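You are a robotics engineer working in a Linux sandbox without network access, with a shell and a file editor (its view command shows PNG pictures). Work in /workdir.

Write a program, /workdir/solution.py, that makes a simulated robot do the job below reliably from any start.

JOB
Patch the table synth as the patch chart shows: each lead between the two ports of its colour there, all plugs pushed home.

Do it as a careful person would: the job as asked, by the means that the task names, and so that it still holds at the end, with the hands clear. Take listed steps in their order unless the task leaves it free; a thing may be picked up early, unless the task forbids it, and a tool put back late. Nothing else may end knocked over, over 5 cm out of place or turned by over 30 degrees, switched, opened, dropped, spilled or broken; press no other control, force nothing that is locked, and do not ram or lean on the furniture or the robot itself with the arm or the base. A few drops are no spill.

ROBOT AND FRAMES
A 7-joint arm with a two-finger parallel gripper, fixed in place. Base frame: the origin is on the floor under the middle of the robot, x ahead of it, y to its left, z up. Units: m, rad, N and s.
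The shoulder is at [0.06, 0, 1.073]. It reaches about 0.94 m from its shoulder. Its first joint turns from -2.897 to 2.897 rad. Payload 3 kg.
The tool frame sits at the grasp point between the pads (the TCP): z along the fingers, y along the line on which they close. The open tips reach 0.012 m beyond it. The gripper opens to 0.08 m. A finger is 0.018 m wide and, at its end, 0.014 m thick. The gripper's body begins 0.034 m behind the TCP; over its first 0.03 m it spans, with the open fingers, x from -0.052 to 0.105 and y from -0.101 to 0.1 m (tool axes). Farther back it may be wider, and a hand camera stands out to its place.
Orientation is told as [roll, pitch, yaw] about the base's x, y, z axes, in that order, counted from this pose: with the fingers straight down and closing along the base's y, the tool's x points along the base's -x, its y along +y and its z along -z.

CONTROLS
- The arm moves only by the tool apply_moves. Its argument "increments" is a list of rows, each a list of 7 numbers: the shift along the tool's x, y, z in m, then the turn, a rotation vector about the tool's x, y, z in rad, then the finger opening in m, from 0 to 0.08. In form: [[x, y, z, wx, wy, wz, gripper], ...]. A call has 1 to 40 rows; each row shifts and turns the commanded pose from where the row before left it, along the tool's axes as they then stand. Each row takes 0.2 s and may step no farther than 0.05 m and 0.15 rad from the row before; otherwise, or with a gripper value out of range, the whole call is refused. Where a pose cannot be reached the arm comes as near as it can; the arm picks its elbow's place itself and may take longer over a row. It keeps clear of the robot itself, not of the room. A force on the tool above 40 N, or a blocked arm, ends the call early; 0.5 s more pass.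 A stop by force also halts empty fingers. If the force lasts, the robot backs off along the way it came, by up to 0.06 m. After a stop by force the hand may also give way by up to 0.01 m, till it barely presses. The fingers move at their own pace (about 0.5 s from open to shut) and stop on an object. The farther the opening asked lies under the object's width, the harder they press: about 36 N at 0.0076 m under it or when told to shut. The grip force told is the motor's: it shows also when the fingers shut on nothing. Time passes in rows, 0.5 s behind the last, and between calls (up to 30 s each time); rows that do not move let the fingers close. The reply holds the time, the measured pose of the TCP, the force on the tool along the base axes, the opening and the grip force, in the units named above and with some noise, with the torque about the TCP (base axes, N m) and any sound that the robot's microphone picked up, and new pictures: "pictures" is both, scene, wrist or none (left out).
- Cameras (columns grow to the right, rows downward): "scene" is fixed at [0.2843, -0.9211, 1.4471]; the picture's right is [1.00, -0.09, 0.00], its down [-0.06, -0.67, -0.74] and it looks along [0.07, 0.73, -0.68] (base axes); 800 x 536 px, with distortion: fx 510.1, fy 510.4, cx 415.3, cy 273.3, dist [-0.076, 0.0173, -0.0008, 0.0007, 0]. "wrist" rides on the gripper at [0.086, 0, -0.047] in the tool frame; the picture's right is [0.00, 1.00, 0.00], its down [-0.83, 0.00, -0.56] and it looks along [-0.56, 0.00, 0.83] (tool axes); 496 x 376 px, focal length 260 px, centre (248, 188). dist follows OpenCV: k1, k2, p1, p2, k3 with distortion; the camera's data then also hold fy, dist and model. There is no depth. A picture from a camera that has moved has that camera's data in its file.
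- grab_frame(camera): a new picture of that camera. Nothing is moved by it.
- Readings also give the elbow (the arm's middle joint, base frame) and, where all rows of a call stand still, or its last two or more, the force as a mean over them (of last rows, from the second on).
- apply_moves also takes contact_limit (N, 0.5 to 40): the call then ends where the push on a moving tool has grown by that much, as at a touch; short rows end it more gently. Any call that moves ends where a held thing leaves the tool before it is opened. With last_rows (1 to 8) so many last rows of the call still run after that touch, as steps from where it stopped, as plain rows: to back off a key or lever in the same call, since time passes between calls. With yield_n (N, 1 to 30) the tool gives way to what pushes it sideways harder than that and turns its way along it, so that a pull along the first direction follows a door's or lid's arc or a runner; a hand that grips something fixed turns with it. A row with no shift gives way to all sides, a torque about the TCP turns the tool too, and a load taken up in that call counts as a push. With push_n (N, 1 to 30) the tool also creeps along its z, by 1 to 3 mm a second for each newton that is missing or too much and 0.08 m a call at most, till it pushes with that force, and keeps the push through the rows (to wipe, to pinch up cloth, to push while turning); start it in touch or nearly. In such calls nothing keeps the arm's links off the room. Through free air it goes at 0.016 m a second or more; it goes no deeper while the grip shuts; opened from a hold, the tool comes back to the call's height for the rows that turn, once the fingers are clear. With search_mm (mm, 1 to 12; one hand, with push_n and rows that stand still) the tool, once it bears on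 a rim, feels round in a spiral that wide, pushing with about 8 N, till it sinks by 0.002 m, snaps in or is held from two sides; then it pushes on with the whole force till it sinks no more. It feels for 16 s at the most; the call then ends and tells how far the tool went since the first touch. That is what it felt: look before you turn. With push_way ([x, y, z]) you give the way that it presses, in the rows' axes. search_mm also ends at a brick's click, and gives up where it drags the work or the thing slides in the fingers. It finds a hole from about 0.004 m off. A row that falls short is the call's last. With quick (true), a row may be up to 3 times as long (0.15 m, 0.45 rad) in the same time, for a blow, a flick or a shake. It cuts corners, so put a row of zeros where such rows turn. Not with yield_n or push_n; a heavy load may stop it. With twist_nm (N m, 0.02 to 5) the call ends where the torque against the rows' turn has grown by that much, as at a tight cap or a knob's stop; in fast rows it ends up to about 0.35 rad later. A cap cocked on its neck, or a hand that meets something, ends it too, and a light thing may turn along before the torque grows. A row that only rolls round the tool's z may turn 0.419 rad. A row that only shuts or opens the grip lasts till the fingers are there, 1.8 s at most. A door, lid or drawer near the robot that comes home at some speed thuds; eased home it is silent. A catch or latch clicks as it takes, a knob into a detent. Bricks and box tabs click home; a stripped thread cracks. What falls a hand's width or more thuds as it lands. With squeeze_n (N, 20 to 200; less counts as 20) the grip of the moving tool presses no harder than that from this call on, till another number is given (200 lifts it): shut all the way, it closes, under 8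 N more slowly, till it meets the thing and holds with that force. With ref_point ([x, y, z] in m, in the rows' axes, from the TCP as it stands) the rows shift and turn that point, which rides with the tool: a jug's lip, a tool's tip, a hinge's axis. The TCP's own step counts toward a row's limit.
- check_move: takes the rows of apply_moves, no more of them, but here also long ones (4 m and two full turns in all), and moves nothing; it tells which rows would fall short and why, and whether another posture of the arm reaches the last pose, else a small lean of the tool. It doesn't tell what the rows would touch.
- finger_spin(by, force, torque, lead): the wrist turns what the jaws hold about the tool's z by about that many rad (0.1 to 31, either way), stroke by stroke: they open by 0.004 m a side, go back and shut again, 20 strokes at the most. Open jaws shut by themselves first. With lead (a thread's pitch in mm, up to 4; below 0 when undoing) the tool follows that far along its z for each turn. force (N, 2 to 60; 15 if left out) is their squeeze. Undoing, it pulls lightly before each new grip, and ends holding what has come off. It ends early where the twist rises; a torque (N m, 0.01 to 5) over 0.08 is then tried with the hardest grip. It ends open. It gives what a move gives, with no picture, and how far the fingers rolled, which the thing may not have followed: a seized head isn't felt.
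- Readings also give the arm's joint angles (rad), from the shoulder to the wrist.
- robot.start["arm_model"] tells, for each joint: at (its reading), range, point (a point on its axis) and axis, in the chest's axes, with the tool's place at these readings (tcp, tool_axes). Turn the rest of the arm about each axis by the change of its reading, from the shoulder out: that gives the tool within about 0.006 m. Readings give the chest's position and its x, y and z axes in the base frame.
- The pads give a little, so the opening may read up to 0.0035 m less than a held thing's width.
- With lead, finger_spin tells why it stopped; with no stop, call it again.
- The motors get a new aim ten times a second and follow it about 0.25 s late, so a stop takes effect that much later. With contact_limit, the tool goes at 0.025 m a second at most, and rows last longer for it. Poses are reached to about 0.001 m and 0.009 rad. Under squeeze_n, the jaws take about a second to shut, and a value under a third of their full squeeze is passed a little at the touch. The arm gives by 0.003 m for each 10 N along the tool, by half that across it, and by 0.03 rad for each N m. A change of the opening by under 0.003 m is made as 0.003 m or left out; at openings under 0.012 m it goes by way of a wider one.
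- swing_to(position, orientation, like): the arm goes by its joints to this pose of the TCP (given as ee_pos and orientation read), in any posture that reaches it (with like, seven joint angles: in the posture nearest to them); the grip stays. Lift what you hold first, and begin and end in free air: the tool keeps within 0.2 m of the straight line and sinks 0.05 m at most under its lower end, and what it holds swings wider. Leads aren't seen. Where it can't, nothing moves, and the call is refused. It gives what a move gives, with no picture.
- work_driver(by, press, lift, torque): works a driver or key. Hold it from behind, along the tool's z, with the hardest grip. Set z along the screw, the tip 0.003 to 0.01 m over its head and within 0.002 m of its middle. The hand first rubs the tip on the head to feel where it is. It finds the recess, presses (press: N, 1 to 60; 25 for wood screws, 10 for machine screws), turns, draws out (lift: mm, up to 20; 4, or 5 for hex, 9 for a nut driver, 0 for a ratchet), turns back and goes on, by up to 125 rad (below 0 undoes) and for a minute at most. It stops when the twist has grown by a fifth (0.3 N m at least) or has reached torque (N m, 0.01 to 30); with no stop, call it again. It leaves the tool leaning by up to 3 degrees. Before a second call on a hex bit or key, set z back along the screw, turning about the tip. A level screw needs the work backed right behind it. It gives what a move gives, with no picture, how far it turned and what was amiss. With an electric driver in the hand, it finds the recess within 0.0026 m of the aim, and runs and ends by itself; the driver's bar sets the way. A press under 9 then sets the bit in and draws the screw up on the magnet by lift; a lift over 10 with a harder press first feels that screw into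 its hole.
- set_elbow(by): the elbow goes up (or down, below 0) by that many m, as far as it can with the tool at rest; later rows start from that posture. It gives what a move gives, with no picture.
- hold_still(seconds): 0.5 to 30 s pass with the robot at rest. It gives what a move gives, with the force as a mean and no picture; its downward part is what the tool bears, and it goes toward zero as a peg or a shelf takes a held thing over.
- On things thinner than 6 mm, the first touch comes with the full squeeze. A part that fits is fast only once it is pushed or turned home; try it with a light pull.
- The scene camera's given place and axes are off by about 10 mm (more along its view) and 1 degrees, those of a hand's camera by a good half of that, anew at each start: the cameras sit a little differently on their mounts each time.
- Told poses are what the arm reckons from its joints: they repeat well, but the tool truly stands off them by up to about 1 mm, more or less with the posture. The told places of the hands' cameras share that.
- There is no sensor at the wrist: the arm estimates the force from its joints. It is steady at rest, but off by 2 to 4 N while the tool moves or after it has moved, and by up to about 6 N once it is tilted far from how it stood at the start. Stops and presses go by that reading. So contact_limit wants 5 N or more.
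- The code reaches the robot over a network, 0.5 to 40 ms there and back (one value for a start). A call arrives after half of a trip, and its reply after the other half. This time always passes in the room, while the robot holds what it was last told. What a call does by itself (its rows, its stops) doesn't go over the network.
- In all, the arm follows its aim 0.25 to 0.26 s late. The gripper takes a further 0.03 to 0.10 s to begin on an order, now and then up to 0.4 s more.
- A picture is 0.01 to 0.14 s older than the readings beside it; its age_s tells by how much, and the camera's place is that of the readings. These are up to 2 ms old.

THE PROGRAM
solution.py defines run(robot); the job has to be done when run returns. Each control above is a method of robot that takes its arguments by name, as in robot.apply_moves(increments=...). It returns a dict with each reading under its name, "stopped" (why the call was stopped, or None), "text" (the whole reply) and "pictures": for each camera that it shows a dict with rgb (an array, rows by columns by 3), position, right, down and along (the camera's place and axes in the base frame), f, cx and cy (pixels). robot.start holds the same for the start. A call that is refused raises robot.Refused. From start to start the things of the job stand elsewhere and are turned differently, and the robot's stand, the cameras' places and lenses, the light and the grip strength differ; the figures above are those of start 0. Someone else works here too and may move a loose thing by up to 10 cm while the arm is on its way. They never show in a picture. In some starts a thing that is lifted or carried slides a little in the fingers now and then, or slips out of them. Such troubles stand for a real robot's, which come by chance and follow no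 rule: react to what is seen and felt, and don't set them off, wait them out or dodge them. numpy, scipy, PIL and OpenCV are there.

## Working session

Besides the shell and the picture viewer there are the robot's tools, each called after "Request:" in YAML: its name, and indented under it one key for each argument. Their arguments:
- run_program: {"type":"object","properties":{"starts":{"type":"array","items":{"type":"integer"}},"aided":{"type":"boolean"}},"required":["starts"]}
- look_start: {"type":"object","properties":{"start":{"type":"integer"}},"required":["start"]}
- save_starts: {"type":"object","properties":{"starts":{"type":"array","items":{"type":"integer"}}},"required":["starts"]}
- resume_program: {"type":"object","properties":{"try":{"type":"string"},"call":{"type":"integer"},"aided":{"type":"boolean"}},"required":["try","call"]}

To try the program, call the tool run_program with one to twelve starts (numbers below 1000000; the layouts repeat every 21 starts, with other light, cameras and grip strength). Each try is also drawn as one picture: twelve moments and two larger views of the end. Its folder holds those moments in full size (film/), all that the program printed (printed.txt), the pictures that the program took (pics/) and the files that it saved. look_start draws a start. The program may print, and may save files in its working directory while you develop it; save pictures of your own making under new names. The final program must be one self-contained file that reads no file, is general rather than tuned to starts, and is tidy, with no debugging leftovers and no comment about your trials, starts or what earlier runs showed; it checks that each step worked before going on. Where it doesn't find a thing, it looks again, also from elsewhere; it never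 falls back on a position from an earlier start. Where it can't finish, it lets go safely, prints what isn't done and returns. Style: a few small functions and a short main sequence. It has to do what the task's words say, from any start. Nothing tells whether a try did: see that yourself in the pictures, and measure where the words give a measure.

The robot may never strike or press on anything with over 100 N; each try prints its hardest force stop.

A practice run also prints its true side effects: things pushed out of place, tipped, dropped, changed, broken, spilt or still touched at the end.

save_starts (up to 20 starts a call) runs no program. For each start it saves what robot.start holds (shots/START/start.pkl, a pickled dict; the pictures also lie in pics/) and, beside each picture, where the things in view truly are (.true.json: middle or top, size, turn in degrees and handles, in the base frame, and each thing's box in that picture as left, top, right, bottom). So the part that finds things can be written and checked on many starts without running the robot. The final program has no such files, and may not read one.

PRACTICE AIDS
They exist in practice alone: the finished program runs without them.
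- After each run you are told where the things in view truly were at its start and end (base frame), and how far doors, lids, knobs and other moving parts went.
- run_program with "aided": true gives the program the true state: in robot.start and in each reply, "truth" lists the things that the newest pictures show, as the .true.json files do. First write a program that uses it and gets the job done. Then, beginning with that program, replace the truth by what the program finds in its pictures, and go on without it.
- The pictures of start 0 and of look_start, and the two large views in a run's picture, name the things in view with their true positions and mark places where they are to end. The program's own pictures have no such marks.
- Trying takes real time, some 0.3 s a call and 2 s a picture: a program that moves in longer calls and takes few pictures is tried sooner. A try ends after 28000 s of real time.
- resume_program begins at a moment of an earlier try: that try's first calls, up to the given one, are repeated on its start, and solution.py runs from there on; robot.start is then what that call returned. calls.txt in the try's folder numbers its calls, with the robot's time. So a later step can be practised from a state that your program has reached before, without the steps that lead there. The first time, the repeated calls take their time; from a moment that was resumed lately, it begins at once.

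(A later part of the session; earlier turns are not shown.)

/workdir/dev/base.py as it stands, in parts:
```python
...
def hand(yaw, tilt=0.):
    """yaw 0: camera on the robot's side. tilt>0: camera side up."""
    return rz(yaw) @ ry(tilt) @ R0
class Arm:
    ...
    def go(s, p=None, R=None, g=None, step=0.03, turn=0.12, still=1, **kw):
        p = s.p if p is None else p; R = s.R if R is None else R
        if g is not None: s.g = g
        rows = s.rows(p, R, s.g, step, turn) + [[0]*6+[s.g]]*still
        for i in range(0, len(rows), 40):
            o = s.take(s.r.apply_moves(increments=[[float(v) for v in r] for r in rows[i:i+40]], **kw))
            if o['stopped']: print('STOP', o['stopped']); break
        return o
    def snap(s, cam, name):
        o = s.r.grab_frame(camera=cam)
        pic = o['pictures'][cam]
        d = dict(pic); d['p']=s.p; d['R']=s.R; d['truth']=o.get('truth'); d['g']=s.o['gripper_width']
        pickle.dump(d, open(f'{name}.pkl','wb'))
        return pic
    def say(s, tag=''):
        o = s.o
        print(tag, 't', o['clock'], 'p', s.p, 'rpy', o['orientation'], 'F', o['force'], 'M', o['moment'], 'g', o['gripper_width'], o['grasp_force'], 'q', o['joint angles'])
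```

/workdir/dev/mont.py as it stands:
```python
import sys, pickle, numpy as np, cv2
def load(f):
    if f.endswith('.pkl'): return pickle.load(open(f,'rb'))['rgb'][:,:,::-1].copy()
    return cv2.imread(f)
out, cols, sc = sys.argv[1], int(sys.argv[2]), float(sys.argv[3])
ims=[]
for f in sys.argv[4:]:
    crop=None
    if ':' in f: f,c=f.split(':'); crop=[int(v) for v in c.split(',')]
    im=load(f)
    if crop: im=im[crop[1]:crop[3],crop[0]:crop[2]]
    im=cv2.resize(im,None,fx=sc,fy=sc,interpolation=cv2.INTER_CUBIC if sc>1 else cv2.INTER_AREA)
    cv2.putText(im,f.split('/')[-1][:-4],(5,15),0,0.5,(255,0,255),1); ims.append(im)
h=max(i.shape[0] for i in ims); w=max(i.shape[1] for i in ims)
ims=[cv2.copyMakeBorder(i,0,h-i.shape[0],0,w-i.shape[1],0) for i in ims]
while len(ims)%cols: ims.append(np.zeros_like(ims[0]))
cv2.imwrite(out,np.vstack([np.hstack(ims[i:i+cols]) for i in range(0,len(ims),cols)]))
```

View /workdir/v/a.png

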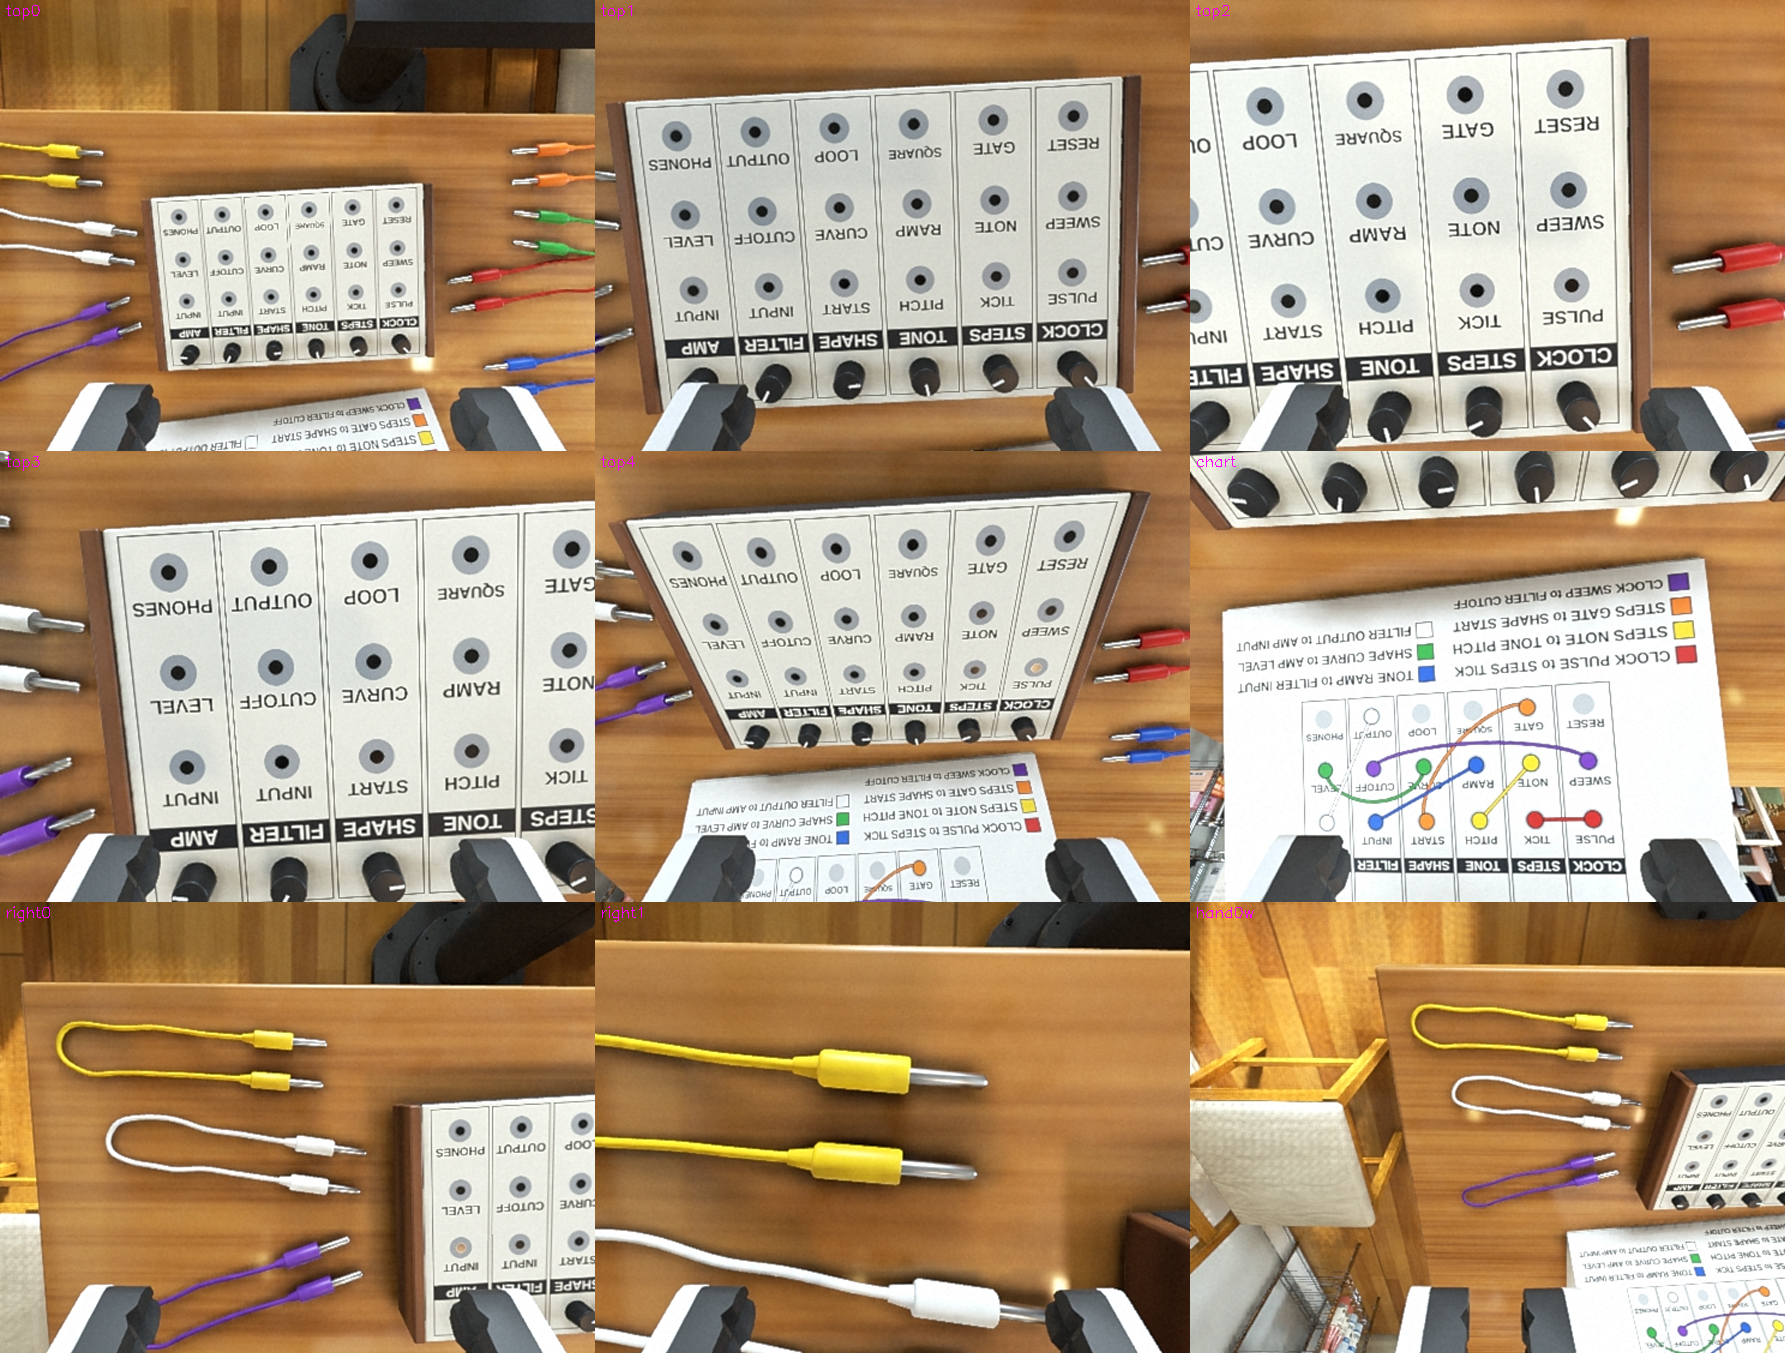

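View /workdir/v/b.png

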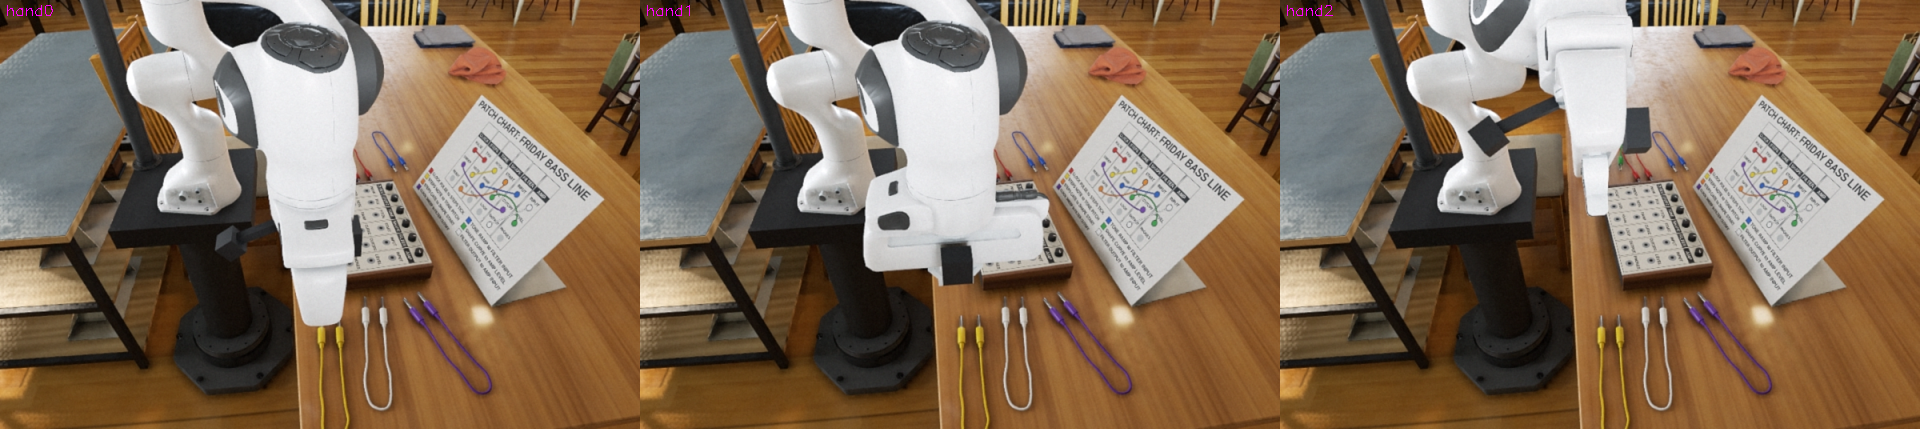

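```bash
cd /workdir; cat > dev/meas.py <<'EOF'
import pickle, numpy as np, cv2
from scipy.optimize import least_squares
np.set_printoptions(precision=4, suppress=True, linewidth=150)
R='runs/004_start0/'
L=lambda n: pickle.load(open(R+n+'.pkl','rb'))
def proj(c,P):
    q=(np.atleast_2d(P)-c['position'])@np.array([c['right'],c['down'],c['along']]).T
    x=q[:,:2]/q[:,2:]
    if 'dist' in c:
        k=c['dist']; r2=(x**2).sum(1,keepdims=True); x=x*(1+k[0]*r2+k[1]*r2**2)
    return x*c['f']+[c['cx'],c['cy']]
def back(c,uv,z):
    d=c['along']+c['right']*(uv[0]-c['cx'])/c['f']+c['down']*(uv[1]-c['cy'])/c['f']
    return c['position']+d*(z-c['position'][2])/d[2]
c=L('hand2'); im=c['rgb'][:,:,::-1].copy()
S=5; x0,y0=210,60
im=cv2.resize(im[y0:290,x0:490],None,fx=S,fy=S,interpolation=cv2.INTER_CUBIC)
off=None
for x in np.arange(-0.06,0.121,0.01):
    for z in np.arange(-0.12,0.021,0.01):
        u=(proj(c,c['p']+c['R']@[x,0,z])[0]-[x0,y0])*S
        cv2.circle(im,tuple(int(v) for v in u),4 if abs(x)<1e-6 or abs(z)<1e-6 else 2,(0,0,255),-1)
cv2.imwrite('v/a.png',cv2.resize(im,None,fx=.7,fy=.7,interpolation=cv2.INTER_AREA))
# ports
obs=[]
for n in ['top0','top1','top2','top3','top4']:
    c=L(n); g=cv2.cvtColor(c['rgb'],cv2.COLOR_RGB2GRAY)
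    nn,lab,st,ce=cv2.connectedComponentsWithStats((g<90).astype(np.uint8))
    for i in range(1,nn):
        w,h,A=st[i,2:5]
        if A>12 and A<200 and abs(w-h)<=3 and A/(w*h)>0.68:
            obs.append((n,c,ce[i],A))
def grid(p):
    x,y,yaw,z,a,b=p[:6]
    u=np.array([np.cos(yaw),np.sin(yaw),0]); v=np.array([-np.sin(yaw),np.cos(yaw),0])
    return np.array([[x,y,z]+u*(1-r)*a+v*(2.5-k)*b for k in range(6) for r in range(3)])
print(back(L('top1'),[(833-595)/1.2,208/1.2],0.765),back(L('top1'),[(917-595)/1.2,204/1.2],0.765))
from scipy.spatial.transform import Rotation as Rot
def cal(c,p):
    c=dict(c); A=np.array([c['right'],c['down'],c['along']]).T
    c['position']=c['position']+A@p[6:9]; A=A@Rot.from_rotvec(p[9:12]).as_matrix()
    c['right'],c['down'],c['along']=A.T; return c
def res(p):
    r=[]
    for n,c,uv,A in obs:
        d=proj(cal(c,p),grid(p))-uv; r.append(d[np.argmin((d**2).sum(1))])
    return np.r_[np.ravel(r),p[6:9]/0.02,p[9:12]/0.04]
p=np.r_[0.415,-0.19,0.06,0.765,0.04,0.04,np.zeros(6)]
for fs in (10,3,1,0.5):
    s=least_squares(res,p,loss='cauchy',f_scale=fs,x_scale=0.01); p=s.x
print(p); r=res(p)[:-6].reshape(-1,2); print(len(r),(np.abs(r).max(1)<1).sum(), np.median(np.abs(r)))
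c=cal(L('right1'),p)
for nm,uv in dict(tip=(988,1082),front=(909,1074),rear=(820,1067),neck=(793,1065),top=(865,1052),bot=(862,1090),pin1=(940,1069),pin2=(938,1087),c1=(700,1048),c2=(699,1059)).items():
    print(nm, back(c,[(uv[0]-595)/1.2,(uv[1]-902)/1.2],0.737))
c=cal(L('top1'),p)
for nm,uv in dict(a=(606,104),b=(1140,76),c=(646,413),d=(1133,390),ring1=(816,128),ring2=(852,128),knob=(850,377)).items():
    w=back(c,[(uv[0]-595)/1.2,(uv[1])/1.2],p[3])-[p[0],p[1],p[3]]
    print(nm, Rot.from_rotvec([0,0,-p[2]]).apply(w))
EOF
python3 dev/meas.py
```

```text
[ 0.4353 -0.2306  0.765 ] [ 0.4321 -0.1723  0.765 ]
[ 0.4294 -0.199   0.0635  0.7749  0.048   0.048  -0.0008 -0.005   0.0139 -0.0028  0.0011 -0.0075]
96 73 0.1488365232141433
tip [ 0.3171 -0.4233  0.737 ]
front [ 0.3145 -0.4539  0.737 ]
rear [ 0.3124 -0.4881  0.737 ]
neck [ 0.3118 -0.4985  0.737 ]
top [ 0.3065 -0.4709  0.737 ]
bot [ 0.3209 -0.472   0.737 ]
pin1 [ 0.3124 -0.442   0.737 ]
pin2 [ 0.3193 -0.4426  0.737 ]
c1 [ 0.3059 -0.5338  0.737 ]
c2 [ 0.3101 -0.5344  0.737 ]
a [-0.0685 -0.1595  0.    ]
b [-0.0688  0.1593  0.    ]
c [ 0.1293 -0.1602  0.    ]
d [0.1285 0.1602 0.    ]
ring1 [-0.0483 -0.0348  0.    ]
ring2 [-0.0472 -0.0131  0.    ]
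knob [ 0.1107 -0.0241  0.    ]
```

View /workdir/v/a.png

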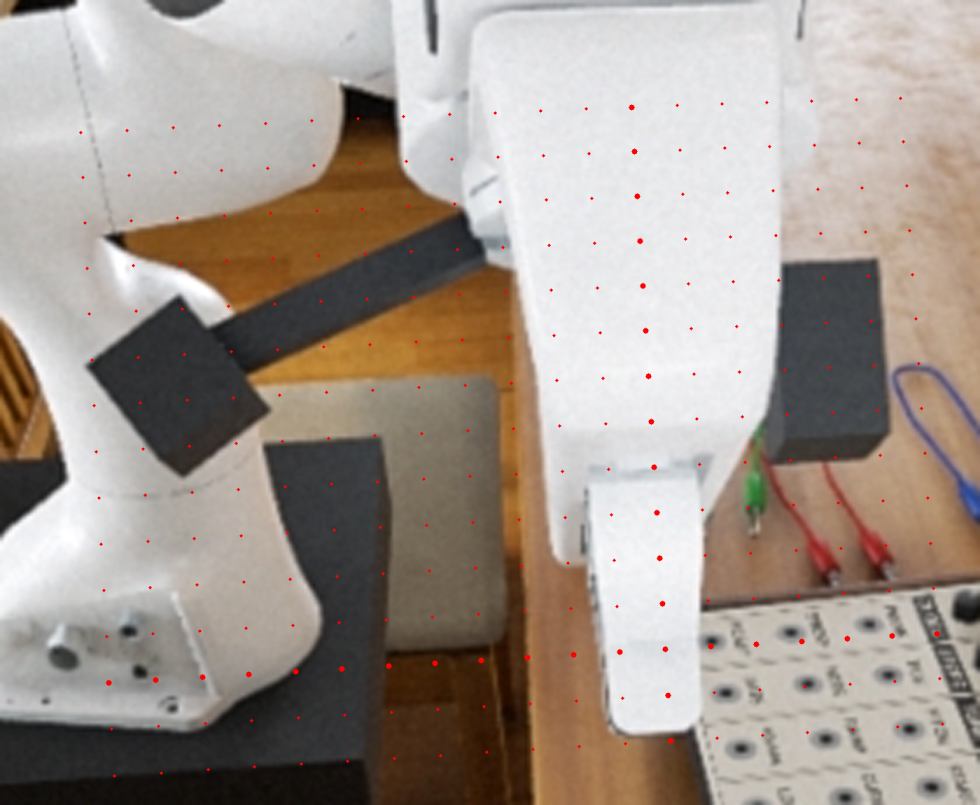

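```bash
cd /workdir; cat > dev/e2.py <<'EOF'
def run(robot):
    a = Arm(robot)
    d = np.array([0.06,1,0]); d/=np.linalg.norm(d)
    yaw = np.arctan2(-d[1],-d[0])
    G = np.array([0.348,-0.466,0.737]) - d*0.018
    A = np.radians(45)
    T = G - d*0.002 + [0,0,0.0085]
    a.go(T+[0,0,0.06], hand(yaw, A), g=0.023); a.say('above'); a.snap('wrist','a0')
    a.go(T, hand(yaw, A), step=0.01, still=2); a.say('down'); a.snap('wrist','a1'); a.snap('scene','a1s')
    a.go(g=0.0, still=5, squeeze_n=20); a.say('shut'); a.snap('wrist','a2')
    a.go(T+[0,0,0.07], step=0.02); a.say('up'); a.snap('wrist','a3'); a.snap('scene','a3s')
    P = np.array([0.36,-0.43,0.73])
    gl = hand(yaw,A).T @ (G-T); print('grip pt', gl)
    R = hand(yaw,-A)
    a.go(P+[0,0,0.065]-R@gl, R); a.say('vert'); a.snap('wrist','a4'); a.snap('scene','a4s')
    a.go(P+[0,0,0.050]-R@gl, R, step=0.004, contact_limit=8); a.say('touch'); print(a.o['text'])
    a.go(still=2); a.say('rest')
    Gp = a.p + a.R@gl
    for k,th in enumerate([35,25,15,5,0]):
        R = hand(yaw,-np.radians(th))
        a.go(Gp-R@gl-[0,0,0.002], R, turn=0.05, still=2); a.say(f'piv{th}'); a.snap('wrist',f'b{k}'); a.snap('scene',f'b{k}s')
        print([ (t['centre'],t['yaw'],t['tilt']) for t in robot.grab_frame(camera='scene')['truth'] if t['name']=='yellow plug'] if k==4 else '')
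    a.go(a.p+[0,0,0.08]); a.say('up'); a.snap('wrist','c0'); a.snap('scene','c0s')
EOF
cat dev/base.py dev/e2.py > solution.py
```

```text
(no output)
```

Request:
run_program:
  starts: [0]
  aided: true

```text
start 0: the program ran to its end; ended at 25 s after 34 calls; force stops 2, the hardest at 105 N; side effects: synth yellow lead b is still touched; picture: runs/005_start0/film.png
truly, at the start (base frame, m): red lead middle [0.458, 0.152, 0.733]; red plug middle [0.461, 0.03, 0.737], turned 19.0 degrees; red plug middle [0.497, 0.036, 0.737], turned 24.0 degrees; yellow lead middle [0.321, -0.586, 0.733]; yellow plug middle [0.312, -0.464, 0.737], turned 168.0 degrees; yellow plug middle [0.348, -0.466, 0.737], turned 45.0 degrees; orange lead middle [0.313, 0.221, 0.733]; orange plug middle [0.305, 0.098, 0.737], turned 174.0 degrees; orange plug middle [0.341, 0.101, 0.737], turned 150.0 degrees; purple lead middle [0.566, -0.544, 0.733]; purple plug middle [0.506, -0.437, 0.737], turned -167.0 degrees; purple plug middle [0.539, -0.424, 0.737], turned 70.0 degrees; blue lead middle [0.575, 0.206, 0.733]; blue plug middle [0.575, 0.083, 0.737], turned 25.0 degrees; blue plug middle [0.61, 0.088, 0.737], turned 175.0 degrees; green lead middle [0.414, 0.228, 0.735]
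truly, at the end (base frame, m): yellow lead middle [0.367, -0.53, 0.828]; yellow plug middle [0.302, -0.446, 0.738], turned 20.0 degrees; yellow plug middle [0.364, -0.416, 0.864], turned -94.0 degrees; purple lead middle [0.566, -0.544, 0.733]; purple plug middle [0.506, -0.437, 0.737], turned -167.0 degrees; purple plug middle [0.539, -0.424, 0.737], turned 70.0 degrees; blue lead middle [0.575, 0.206, 0.733]; blue plug middle [0.575, 0.083, 0.737], turned 25.0 degrees; blue plug middle [0.61, 0.088, 0.737], turned 175.0 degrees; white lead middle [0.408, -0.549, 0.733]; white plug middle [0.406, -0.427, 0.737], turned 1.0 degrees; white plug middle [0.442, -0.431, 0.737], turned 160.0 degrees; table synth middle [0.456, -0.2, 0.758], turned -86.0 degrees; patch chart middle [0.736, -0.22, 0.863], turned -81.0 degrees
20.3 q [0.178, 0.867, -0.894, 2.541, 0.136, -0.344, 1.098]
STOP stopped in row 3: the force on the tool changed by as much as was asked; the commanded pose now lies on the row's line, as far along as the tool got
touch t 14.4 p [ 0.3629 -0.4221  0.802 ] rpy [0.007, -0.74, -1.63] F [0.4, -3.5, 4.1] M [0.3, -0.09, -0.21] g 0.0126 21.4 q [0.187, 0.873, -0.897, 2.538, 0.143, -0.332, 1.093]
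clock: 14.4
ee_pos: [0.3629, -0.4221, 0.802]
orientation: [0.007, -0.74, -1.63]
force: [0.4, -3.5, 4.1]
moment: [0.3, -0.09, -0.21]
gripper_width: 0.0126
grasp_force: 21.4
joint angles: [0.187, 0.873, -0.897, 2.538, 0.143, -0.332, 1.093]
elbow: [0.342, -0.012, 1.2371]
joints allow a turn about the tool's z of: [2.094, -6.109]
chest position: [-0.0001, 0.0002, 1.0728]
chest axes: [[1.0, 0.0, 0.0001], [0.0, 1.0, -0.0002], [-0.0001, 0.0002, 1.0]]
stops so far: 1, the hardest at 98 N
stopped in row 3: the force on the tool changed by as much as was asked; the commanded pose now lies on the row's line, as far along as the tool got
STOP stopped in row 1: the force on the tool passed its limit at 105 N (the readings are from after the stop); the commanded pose is now the measured one
rest t 15.1 p [ 0.3631 -0.4198  0.8012] rpy [-0.003, -0.725, -1.614] F [-2.4, 1.4, -0.6] M [-0.27, -0.22, 0.01] g 0.0126 21.1 q [0.178, 0.857, -0.892, 2.539, 0.129, -0.323, 1.08]
piv35 t 16.6 p [ 0.3616 -0.4268  0.8118] rpy [0.029, -0.578, -1.67] F [0.8, 0.5, -0.2] M [-0.25, 0.06, -0.07] g 0.0126 21.5 q [0.026, 0.667, -0.834, 2.522, 0.03, -0.201, 1.025]

piv25 t 18.2 p [ 0.3635 -0.4208  0.801 ] rpy [-0.002, -0.433, -1.633] F [0.8, -0.7, -0.7] M [-0.19, -0.17, 0.04] g 0.0126 20.9 q [-0.161, 0.56, -0.686, 2.489, -0.047, -0.073, 0.962]

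piv15 t 20.0 p [ 0.3625 -0.4212  0.8033] rpy [-0.002, -0.262, -1.625] F [0.2, 0.1, -0.2] M [-0.15, -0.05, -0.09] g 0.0126 21.1 q [-0.469, 0.443, -0.428, 2.438, -0.047, 0.11, 0.827]

piv5 t 21.8 p [ 0.3635 -0.423   0.8033] rpy [0.0, -0.087, -1.63] F [-0.1, 1.2, -0.5] M [-0.45, -0.19, 0.23] g 0.0126 21.2 q [-0.709, 0.417, -0.211, 2.358, 0.087, 0.311, 0.651]

piv0 t 23.2 p [ 0.3634 -0.424   0.8043] rpy [0.002, -0.005, -1.636] F [0.0, 1.3, -1.4] M [-0.34, -0.07, -0.12] g 0.0126 21.2 q [-0.778, 0.419, -0.154, 2.313, 0.15, 0.414, 0.579]
[([0.305, -0.447, 0.737], 25.0, 90), ([0.364, -0.416, 0.784], -94.0, 46)]
up t 24.6 p [ 0.3631 -0.4242  0.884 ] rpy [0.003, 0.0, -1.635] F [0.7, 1.0, 0.3] M [-0.27, 0.02, -0.15] g 0.0126 20.8 q [-0.738, 0.225, -0.208, 2.328, 0.087, 0.592, 0.623]
```

```bash
cd /workdir; R=runs/005_start0; head -8 $R/printed.txt; python3 dev/mont.py v/a.png 4 0.9 $R/a0.pkl $R/a2.pkl $R/a3.pkl $R/a4.pkl $R/a1s.pkl:200,160,696,536 $R/a3s.pkl:200,160,696,536 $R/a4s.pkl:200,160,696,536 $R/c0s.pkl:200,160,696,536
```

```text
above t 3.8 p [ 0.3464 -0.486   0.8052] rpy [0.002, 0.787, -1.635] F [1.6, 1.7, -0.7] M [-0.26, 0.33, -0.07] g 0.0231 0.1 q [-1.152, 0.852, -0.005, 1.491, 0.337, 1.529, 0.335]
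down t 5.9 p [ 0.3465 -0.4865  0.746 ] rpy [0.0, 0.78, -1.627] F [1.1, 1.4, -0.8] M [-0.27, 0.18, 0.12] g 0.0231 0.1 q [-1.143, 0.972, -0.009, 1.44, 0.337, 1.459, 0.309]
shut t 8.1 p [ 0.3465 -0.4865  0.746 ] rpy [0.0, 0.78, -1.627] F [1.0, 1.5, -0.8] M [-0.27, 0.16, 0.1] g 0.0126 20.5 q [-1.143, 0.972, -0.009, 1.44, 0.337, 1.459, 0.309]
up t 9.7 p [ 0.3474 -0.4857  0.8159] rpy [0.0, 0.78, -1.627] F [-0.5, 2.4, -0.2] M [-0.35, 0.03, -0.15] g 0.0126 21.2 q [-1.14, 0.829, -0.017, 1.499, 0.337, 1.539, 0.33]
grip pt [-0.0046  0.      0.0074]
STOP stopped in row 15: the force on the tool passed its limit at 98 N (the readings are from after the stop); the commanded pose is now the measured one
vert t 13.3 p [ 0.363  -0.4222  0.8024] rpy [0.019, -0.74, -1.637] F [0.4, 0.5, -0.4] M [-0.11, -0.06, -0.14] g 0.0126 20.3 q [0.178, 0.867, -0.894, 2.541, 0.136, -0.344, 1.098]
STOP stopped in row 3: the force on the tool changed by as much as was asked; the commanded pose now lies on the row's line, as far along as the tool got
```

View /workdir/v/a.png

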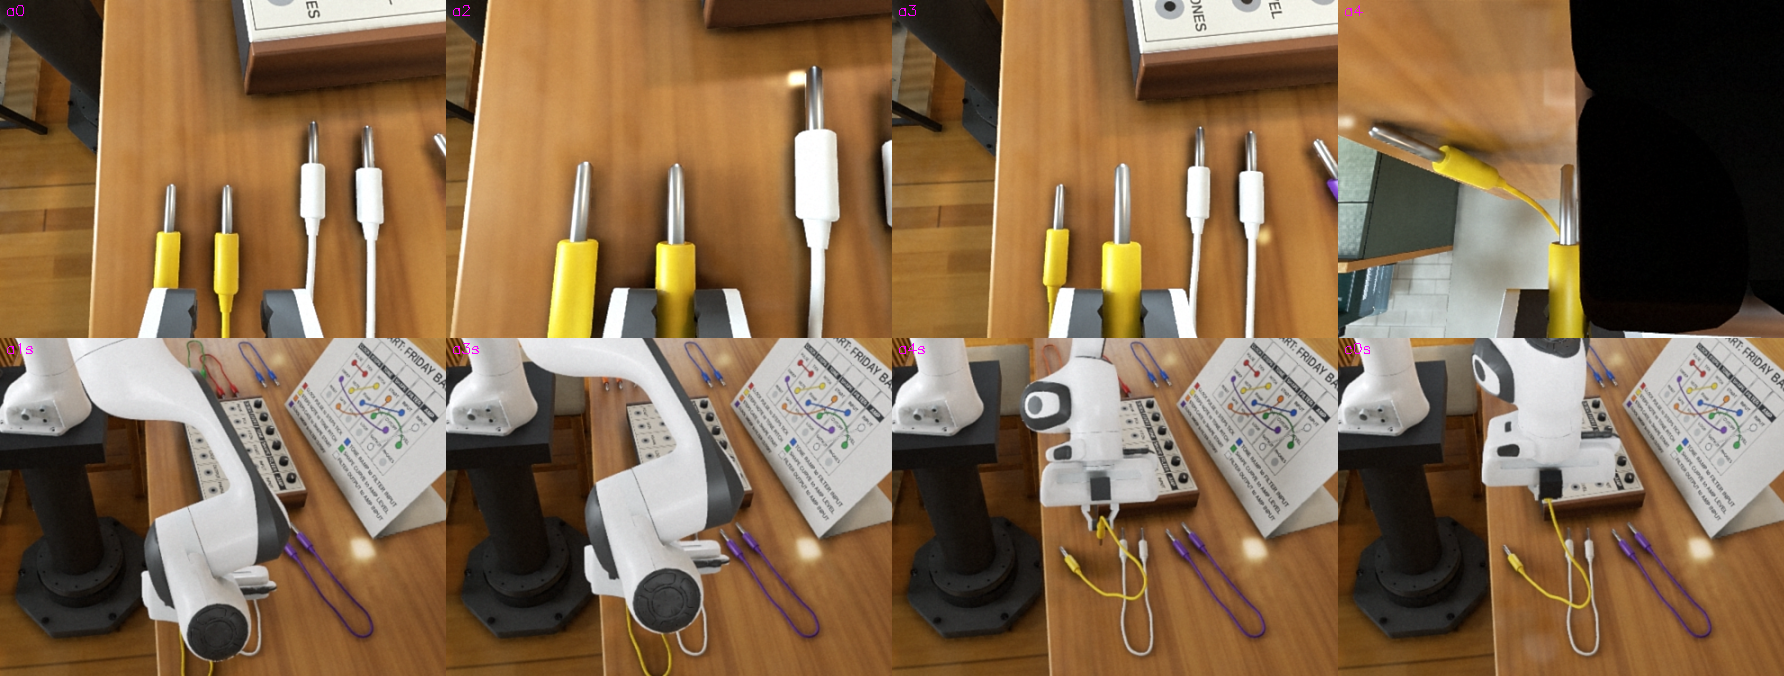

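```bash
cd /workdir; cat > dev/e3.py <<'EOF'
def run(robot):
    a = Arm(robot)
    d = np.array([0.06,1,0]); d/=np.linalg.norm(d)
    yaw = np.arctan2(-d[1],-d[0])
    G = np.array([0.348,-0.466,0.737]) - d*0.018
    A = np.radians(45)
    T = G - d*0.002 + [0,0,0.0085]
    a.go(T+[0,0,0.06], hand(yaw, A), g=0.023); a.say('above')
    a.go(T, hand(yaw, A), step=0.01, still=2); a.say('down')
    a.go(g=0.0, still=5, squeeze_n=20); a.say('shut')
    a.go(T+[0,0,0.09], step=0.02); a.say('up')
    P = np.array([0.37,-0.50,0.73])
    gl = hand(yaw,A).T @ (G-T); print('grip pt', gl)
    yaw=0
    R = hand(yaw,0)
    a.go(P+[0,0,0.1]-R@gl, R); a.say('turned'); a.snap('scene','a3s')
    R = hand(yaw,-A)
    a.go(P+[0,0,0.065]-R@gl, R); a.say('vert'); a.snap('wrist','a4'); a.snap('scene','a4s')
    a.go(P+[0,0,0.050]-R@gl, R, step=0.004, contact_limit=8); a.say('touch')
    a.go(still=2); a.say('rest')
    Gp = a.p + a.R@gl
    for k,th in enumerate([35,25,15,5,0]):
        R = hand(yaw,-np.radians(th))
        a.go(Gp-R@gl-[0,0,0.002], R, turn=0.05, still=2); a.say(f'piv{th}'); a.snap('wrist',f'b{k}')
        print([ (t['centre'],t['yaw'],t['tilt']) for t in robot.grab_frame(camera='scene')['truth'] if t['name']=='yellow plug'])
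    a.snap('scene','b4s')
    a.go(a.p+[0,0,0.08]); a.say('up'); a.snap('wrist','c0'); a.snap('scene','c0s')
EOF
cat dev/base.py dev/e3.py > solution.py
```

```text
(no output)
```

Request:
run_program:
  starts: [0]
  aided: true

```text
start 0: the program ran to its end; ended at 28 s after 30 calls; force stops 0; side effects: synth yellow lead b is still touched; picture: runs/006_start0/film.png
truly, at the start (base frame, m): red lead middle [0.458, 0.152, 0.733]; red plug middle [0.461, 0.03, 0.737], turned 19.0 degrees; red plug middle [0.497, 0.036, 0.737], turned 24.0 degrees; yellow lead middle [0.321, -0.586, 0.733]; yellow plug middle [0.312, -0.464, 0.737], turned 168.0 degrees; yellow plug middle [0.348, -0.466, 0.737], turned 45.0 degrees; orange lead middle [0.313, 0.221, 0.733]; orange plug middle [0.305, 0.098, 0.737], turned 174.0 degrees; orange plug middle [0.341, 0.101, 0.737], turned 150.0 degrees; purple lead middle [0.566, -0.544, 0.733]; purple plug middle [0.506, -0.437, 0.737], turned -167.0 degrees; purple plug middle [0.539, -0.424, 0.737], turned 70.0 degrees; blue lead middle [0.575, 0.206, 0.733]; blue plug middle [0.575, 0.083, 0.737], turned 25.0 degrees; blue plug middle [0.61, 0.088, 0.737], turned 175.0 degrees; green lead middle [0.414, 0.228, 0.735]
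truly, at the end (base frame, m): yellow lead middle [0.418, -0.528, 0.817]; yellow plug middle [0.308, -0.467, 0.738], turned 53.0 degrees; yellow plug middle [0.371, -0.499, 0.84], turned -1.0 degrees; orange lead middle [0.313, 0.221, 0.733]; purple lead middle [0.566, -0.544, 0.733]; purple plug middle [0.506, -0.437, 0.737], turned -167.0 degrees; purple plug middle [0.539, -0.424, 0.737], turned 70.0 degrees; blue lead middle [0.575, 0.206, 0.733]; blue plug middle [0.61, 0.088, 0.737], turned 175.0 degrees; green lead middle [0.414, 0.228, 0.735]; white lead middle [0.408, -0.549, 0.733]; white plug middle [0.406, -0.427, 0.737], turned 1.0 degrees; white plug middle [0.442, -0.431, 0.737], turned 160.0 degrees; table synth middle [0.456, -0.2, 0.758], turned -86.0 degrees
435, 0.342, 1.463, 0.307]
up t 9.7 p [ 0.3467 -0.4861  0.8357] rpy [0.005, 0.785, -1.625] F [-0.4, 2.8, -0.1] M [-0.4, 0.03, -0.32] g 0.0126 20.9 q [-1.141, 0.794, -0.019, 1.506, 0.342, 1.569, 0.335]
grip pt [-0.0046  0.      0.0074]
turned t 13.5 p [ 0.365  -0.4995  0.8372] rpy [-0.002, 0.0, -0.007] F [0.5, 1.6, -0.5] M [-0.42, 0.06, -0.08] g 0.0126 20.8 q [-1.189, 0.473, 0.164, 2.087, -0.136, 0.59, -0.923]
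vert t 15.6 p [ 0.3619 -0.5006  0.7969] rpy [0.002, -0.784, -0.002] F [0.4, 0.1, -1.0] M [-0.13, -0.03, -0.27] g 0.0126 20.7 q [-2.098, 0.929, 0.955, 2.215, 0.408, 0.159, -1.841]
STOP stopped in row 5: the force on the tool changed by as much as was asked; the commanded pose now lies on the row's line, as far along as the tool got
touch t 17.2 p [ 0.3623 -0.5002  0.787 ] rpy [0.004, -0.782, -0.002] F [0.4, 0.6, 0.2] M [0.0, 0.16, -0.22] g 0.0126 20.8 q [-2.086, 0.953, 0.941, 2.206, 0.4, 0.148, -1.847]
rest t 18.3 p [ 0.3622 -0.5003  0.787 ] rpy [0.004, -0.782, -0.002] F [0.2, 0.4, -0.2] M [-0.03, 0.16, -0.22] g 0.0126 21.0 q [-2.087, 0.953, 0.941, 2.206, 0.4, 0.148, -1.848]
piv35 t 20.1 p [ 0.3626 -0.5002  0.7883] rpy [-0.002, -0.616, 0.005] F [0.7, 2.8, 6.0] M [0.06, -0.2, -0.19] g 0.0126 20.3 q [-1.895, 0.787, 0.792, 2.199, 0.389, 0.175, -1.705]
[([0.309, -0.466, 0.737], 56.0, 90), ([0.371, -0.5, 0.767], -2.0, 3)]
piv25 t 21.9 p [ 0.3647 -0.5009  0.7893] rpy [0.001, -0.437, -0.004] F [1.1, 2.3, 5.9] M [-0.43, -0.35, 0.02] g 0.0128 21.0 q [-1.632, 0.654, 0.562, 2.176, 0.33, 0.234, -1.51]
[([0.309, -0.466, 0.737], 56.0, 90), ([0.372, -0.5, 0.767], -2.0, 4)]
piv15 t 23.6 p [ 0.3636 -0.501   0.7903] rpy [-0.004, -0.262, -0.002] F [1.7, 0.8, 5.8] M [-0.11, 0.03, 0.01] g 0.013 21.5 q [-1.367, 0.583, 0.314, 2.15, 0.199, 0.316, -1.295]
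[([0.309, -0.466, 0.737], 56.0, 90), ([0.371, -0.5, 0.767], -2.0, 3)]
piv5 t 25.4 p [ 0.3665 -0.5006  0.7911] rpy [-0.002, -0.089, 0.0] F [2.8, 2.1, 10.9] M [-0.22, 0.16, -0.08] g 0.013 21.9 q [-1.145, 0.567, 0.112, 2.096, 0.038, 0.435, -1.087]
[([0.309, -0.466, 0.737], 56.0, 90), ([0.372, -0.5, 0.767], -1.0, 6)]
piv0 t 26.8 p [ 0.3665 -0.5002  0.7915] rpy [-0.002, -0.001, -0.002] F [1.5, 0.3, 13.0] M [-0.09, -0.18, -0.06] g 0.013 21.5 q [-1.056, 0.571, 0.033, 2.065, -0.037, 0.503, -0.995]
[([0.309, -0.466, 0.737], 56.0, 90), ([0.372, -0.5, 0.767], -1.0, 5)]
up t 28.2 p [ 0.3646 -0.4993  0.8651] rpy [0.005, 0.007, 0.0] F [0.5, 0.6, 0.0] M [-0.29, -0.11, -0.27] g 0.013 20.9 q [-1.056, 0.41, 0.033, 2.086, -0.028, 0.653, -1.002]
```

```bash
cd /workdir; R=runs/006_start0; python3 dev/mont.py v/a.png 4 0.9 $R/a4.pkl $R/b1.pkl $R/b4.pkl $R/c0.pkl $R/a3s.pkl:200,160,696,536 $R/a4s.pkl:200,160,696,536 $R/b4s.pkl:200,160,696,536 $R/c0s.pkl:200,160,696,536
```

```text
(no output)
```

View /workdir/v/a.png

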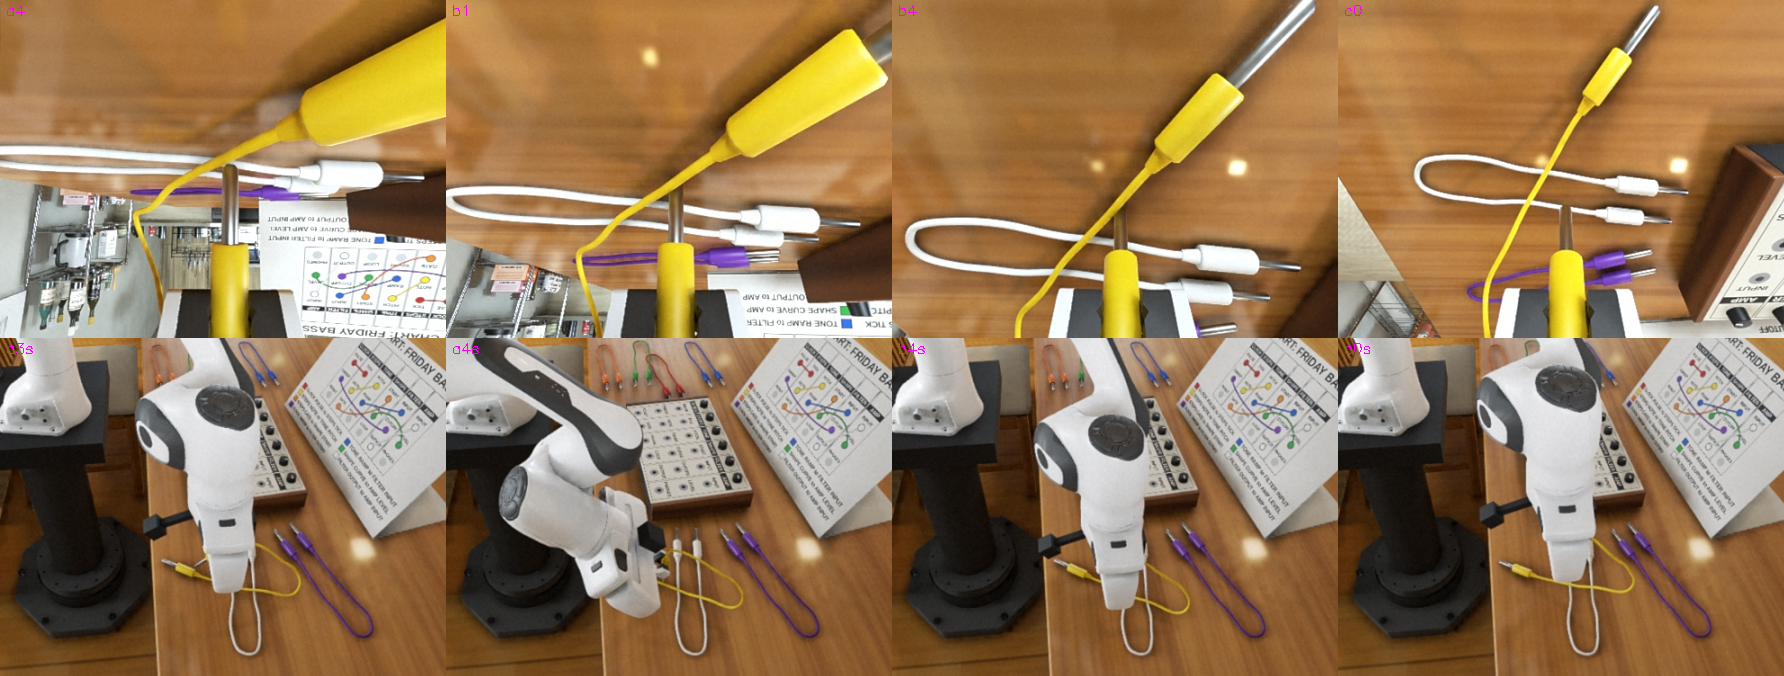

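```bash
cd /workdir; python3 -c "
import json
for s in range(21):
    n={}
    for c in ('scene','wrist'):
        for t in json.load(open(f'/workdir/shots/{s}/pics/000_{c}.true.json'))['things']:
            if 'plug' in t['name']: n[(t['name'][:3],tuple(t['centre']))]=t
    print(s, ' '.join(f'{k[0]}({k[1][0]:.2f},{k[1][1]:.2f})' for k in sorted(n))[:170], sorted(set(k[1][2] for k in n)))
"
cat > dev/e4.py <<'EOF'
def run(robot):
    a = Arm(robot)
    a.go([a.p[0],a.p[1],1.12], hand(0,0))
    a.go([0.47,0,1.12], hand(0,0.5)); a.snap('wrist','v0')
    a.go([0.47,0.3,1.05], hand(0,0.5)); a.snap('wrist','v1')
    a.go([0.47,-0.3,1.05], hand(0,0.5)); a.snap('wrist','v2')
    a.go([0.47,-0.3,1.05], hand(0,0)); 
    a.go([0.47,0,1.05], hand(0,-0.3)); a.snap('wrist','v3')
    print([(t['name'],t['centre'],t.get('yaw'),t.get('size')) for t in a.r.grab_frame(camera='wrist')['truth'] if 'synth' in t['name'] or 'chart' in t['name']])
EOF
cat dev/base.py dev/e4.py > solution.py
```

```text
0 blu(0.57,0.08) blu(0.61,0.09) ora(0.30,0.10) ora(0.34,0.10) pur(0.51,-0.44) pur(0.54,-0.42) red(0.46,0.03) red(0.50,0.04) yel(0.31,-0.46) yel(0.35,-0.47) [0.737]
1 blu(0.61,0.34) blu(0.64,0.35) ora(0.35,0.34) ora(0.39,0.34) pur(0.55,-0.17) pur(0.58,-0.16) red(0.51,0.32) red(0.55,0.33) yel(0.38,-0.16) yel(0.41,-0.16) [0.737]
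2 blu(0.59,0.35) blu(0.63,0.35) ora(0.36,0.30) ora(0.40,0.30) pur(0.59,-0.16) pur(0.62,-0.18) red(0.51,0.34) red(0.55,0.35) yel(0.36,-0.21) yel(0.40,-0.21) [0.737]
3 blu(0.55,-0.04) blu(0.58,-0.05) ora(0.31,0.03) ora(0.34,0.03) pur(0.48,-0.49) pur(0.51,-0.49) red(0.46,0.03) red(0.50,0.03) yel(0.33,-0.44) yel(0.36,-0.42) [0.737]
4 blu(0.37,0.52) blu(0.41,0.52) ora(0.20,0.30) ora(0.22,0.33) pur(0.73,0.09) pur(0.76,0.12) red(0.31,0.42) red(0.34,0.45) yel(0.58,-0.06) yel(0.61,-0.04) [0.737]
5 blu(0.19,0.67) blu(0.20,0.70) ora(0.02,0.48) ora(0.05,0.50) pur(0.54,0.29) pur(0.57,0.30) red(0.11,0.62) red(0.14,0.64) yel(0.39,0.12) yel(0.41,0.14) [0.737]
6 blu(0.56,0.03) blu(0.59,0.04) ora(0.31,0.07) ora(0.34,0.07) pur(0.50,-0.47) pur(0.53,-0.49) red(0.47,-0.01) red(0.50,-0.01) yel(0.32,-0.47) yel(0.35,-0.47) [0.737]
7 blu(0.39,0.45) blu(0.41,0.48) ora(0.22,0.29) ora(0.25,0.31) pur(0.73,0.04) pur(0.76,0.05) red(0.36,0.37) red(0.38,0.40) yel(0.60,-0.07) yel(0.63,-0.05) [0.737]
8 blu(0.60,0.31) blu(0.63,0.31) ora(0.37,0.28) ora(0.40,0.28) pur(0.60,-0.18) pur(0.64,-0.17) red(0.52,0.29) red(0.56,0.28) yel(0.37,-0.21) yel(0.41,-0.22) [0.737]
9 blu(0.66,0.38) blu(0.69,0.38) ora(0.42,0.36) ora(0.45,0.36) pur(0.62,-0.10) pur(0.65,-0.10) red(0.57,0.36) red(0.60,0.36) yel(0.41,-0.13) yel(0.44,-0.15) [0.737]
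10 blu(0.46,0.47) blu(0.49,0.48) ora(0.25,0.25) ora(0.28,0.28) pur(0.77,0.10) pur(0.79,0.13) red(0.36,0.37) red(0.38,0.39) yel(0.63,-0.09) yel(0.66,-0.07) [0.737]
11 blu(0.37,0.49) blu(0.40,0.51) ora(0.21,0.29) ora(0.24,0.32) pur(0.70,0.13) pur(0.72,0.16) red(0.31,0.41) red(0.34,0.44) yel(0.55,-0.01) yel(0.58,0.01) [0.737]
12 blu(0.70,0.36) blu(0.73,0.36) ora(0.41,0.39) ora(0.44,0.38) pur(0.60,-0.15) pur(0.64,-0.15) red(0.56,0.37) red(0.60,0.37) yel(0.40,-0.16) yel(0.44,-0.16) [0.737]
13 blu(0.60,0.14) blu(0.63,0.18) ora(0.31,0.15) ora(0.35,0.15) pur(0.48,-0.40) pur(0.52,-0.39) red(0.47,0.12) red(0.50,0.12) yel(0.32,-0.40) yel(0.35,-0.37) [0.737]
14 blu(0.53,0.01) blu(0.57,0.01) ora(0.30,0.03) ora(0.34,0.04) pur(0.53,-0.44) pur(0.57,-0.45) red(0.46,0.03) red(0.49,0.03) yel(0.33,-0.51) yel(0.37,-0.50) [0.737]
15 blu(0.54,0.11) blu(0.57,0.11) ora(0.30,0.12) ora(0.34,0.12) pur(0.52,-0.36) pur(0.55,-0.38) red(0.46,0.11) red(0.50,0.12) yel(0.33,-0.41) yel(0.36,-0.42) [0.737]
16 blu(0.41,0.47) blu(0.43,0.50) ora(0.18,0.33) ora(0.21,0.35) pur(0.72,0.06) pur(0.74,0.09) red(0.32,0.40) red(0.34,0.43) yel(0.58,-0.04) yel(0.59,-0.00) [0.737]
17 blu(0.55,0.15) blu(0.58,0.16) ora(0.30,0.14) ora(0.33,0.14) pur(0.51,-0.38) pur(0.55,-0.38) red(0.46,0.13) red(0.49,0.13) yel(0.30,-0.36) yel(0.34,-0.36) [0.737]
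18 blu(0.59,0.09) blu(0.62,0.09) ora(0.30,0.10) ora(0.34,0.11) pur(0.51,-0.45) pur(0.55,-0.46) red(0.47,0.08) red(0.50,0.08) yel(0.33,-0.43) yel(0.36,-0.42) [0.737]
19 blu(0.55,0.09) blu(0.59,0.09) ora(0.32,0.09) ora(0.36,0.09) pur(0.48,-0.43) pur(0.52,-0.42) red(0.47,0.07) red(0.50,0.07) yel(0.32,-0.47) yel(0.36,-0.47) [0.737]
20 blu(0.24,0.59) blu(0.26,0.62) ora(0.09,0.41) ora(0.12,0.44) pur(0.62,0.21) pur(0.63,0.24) red(0.19,0.53) red(0.22,0.55) yel(0.45,0.06) yel(0.48,0.07) [0.737]
```

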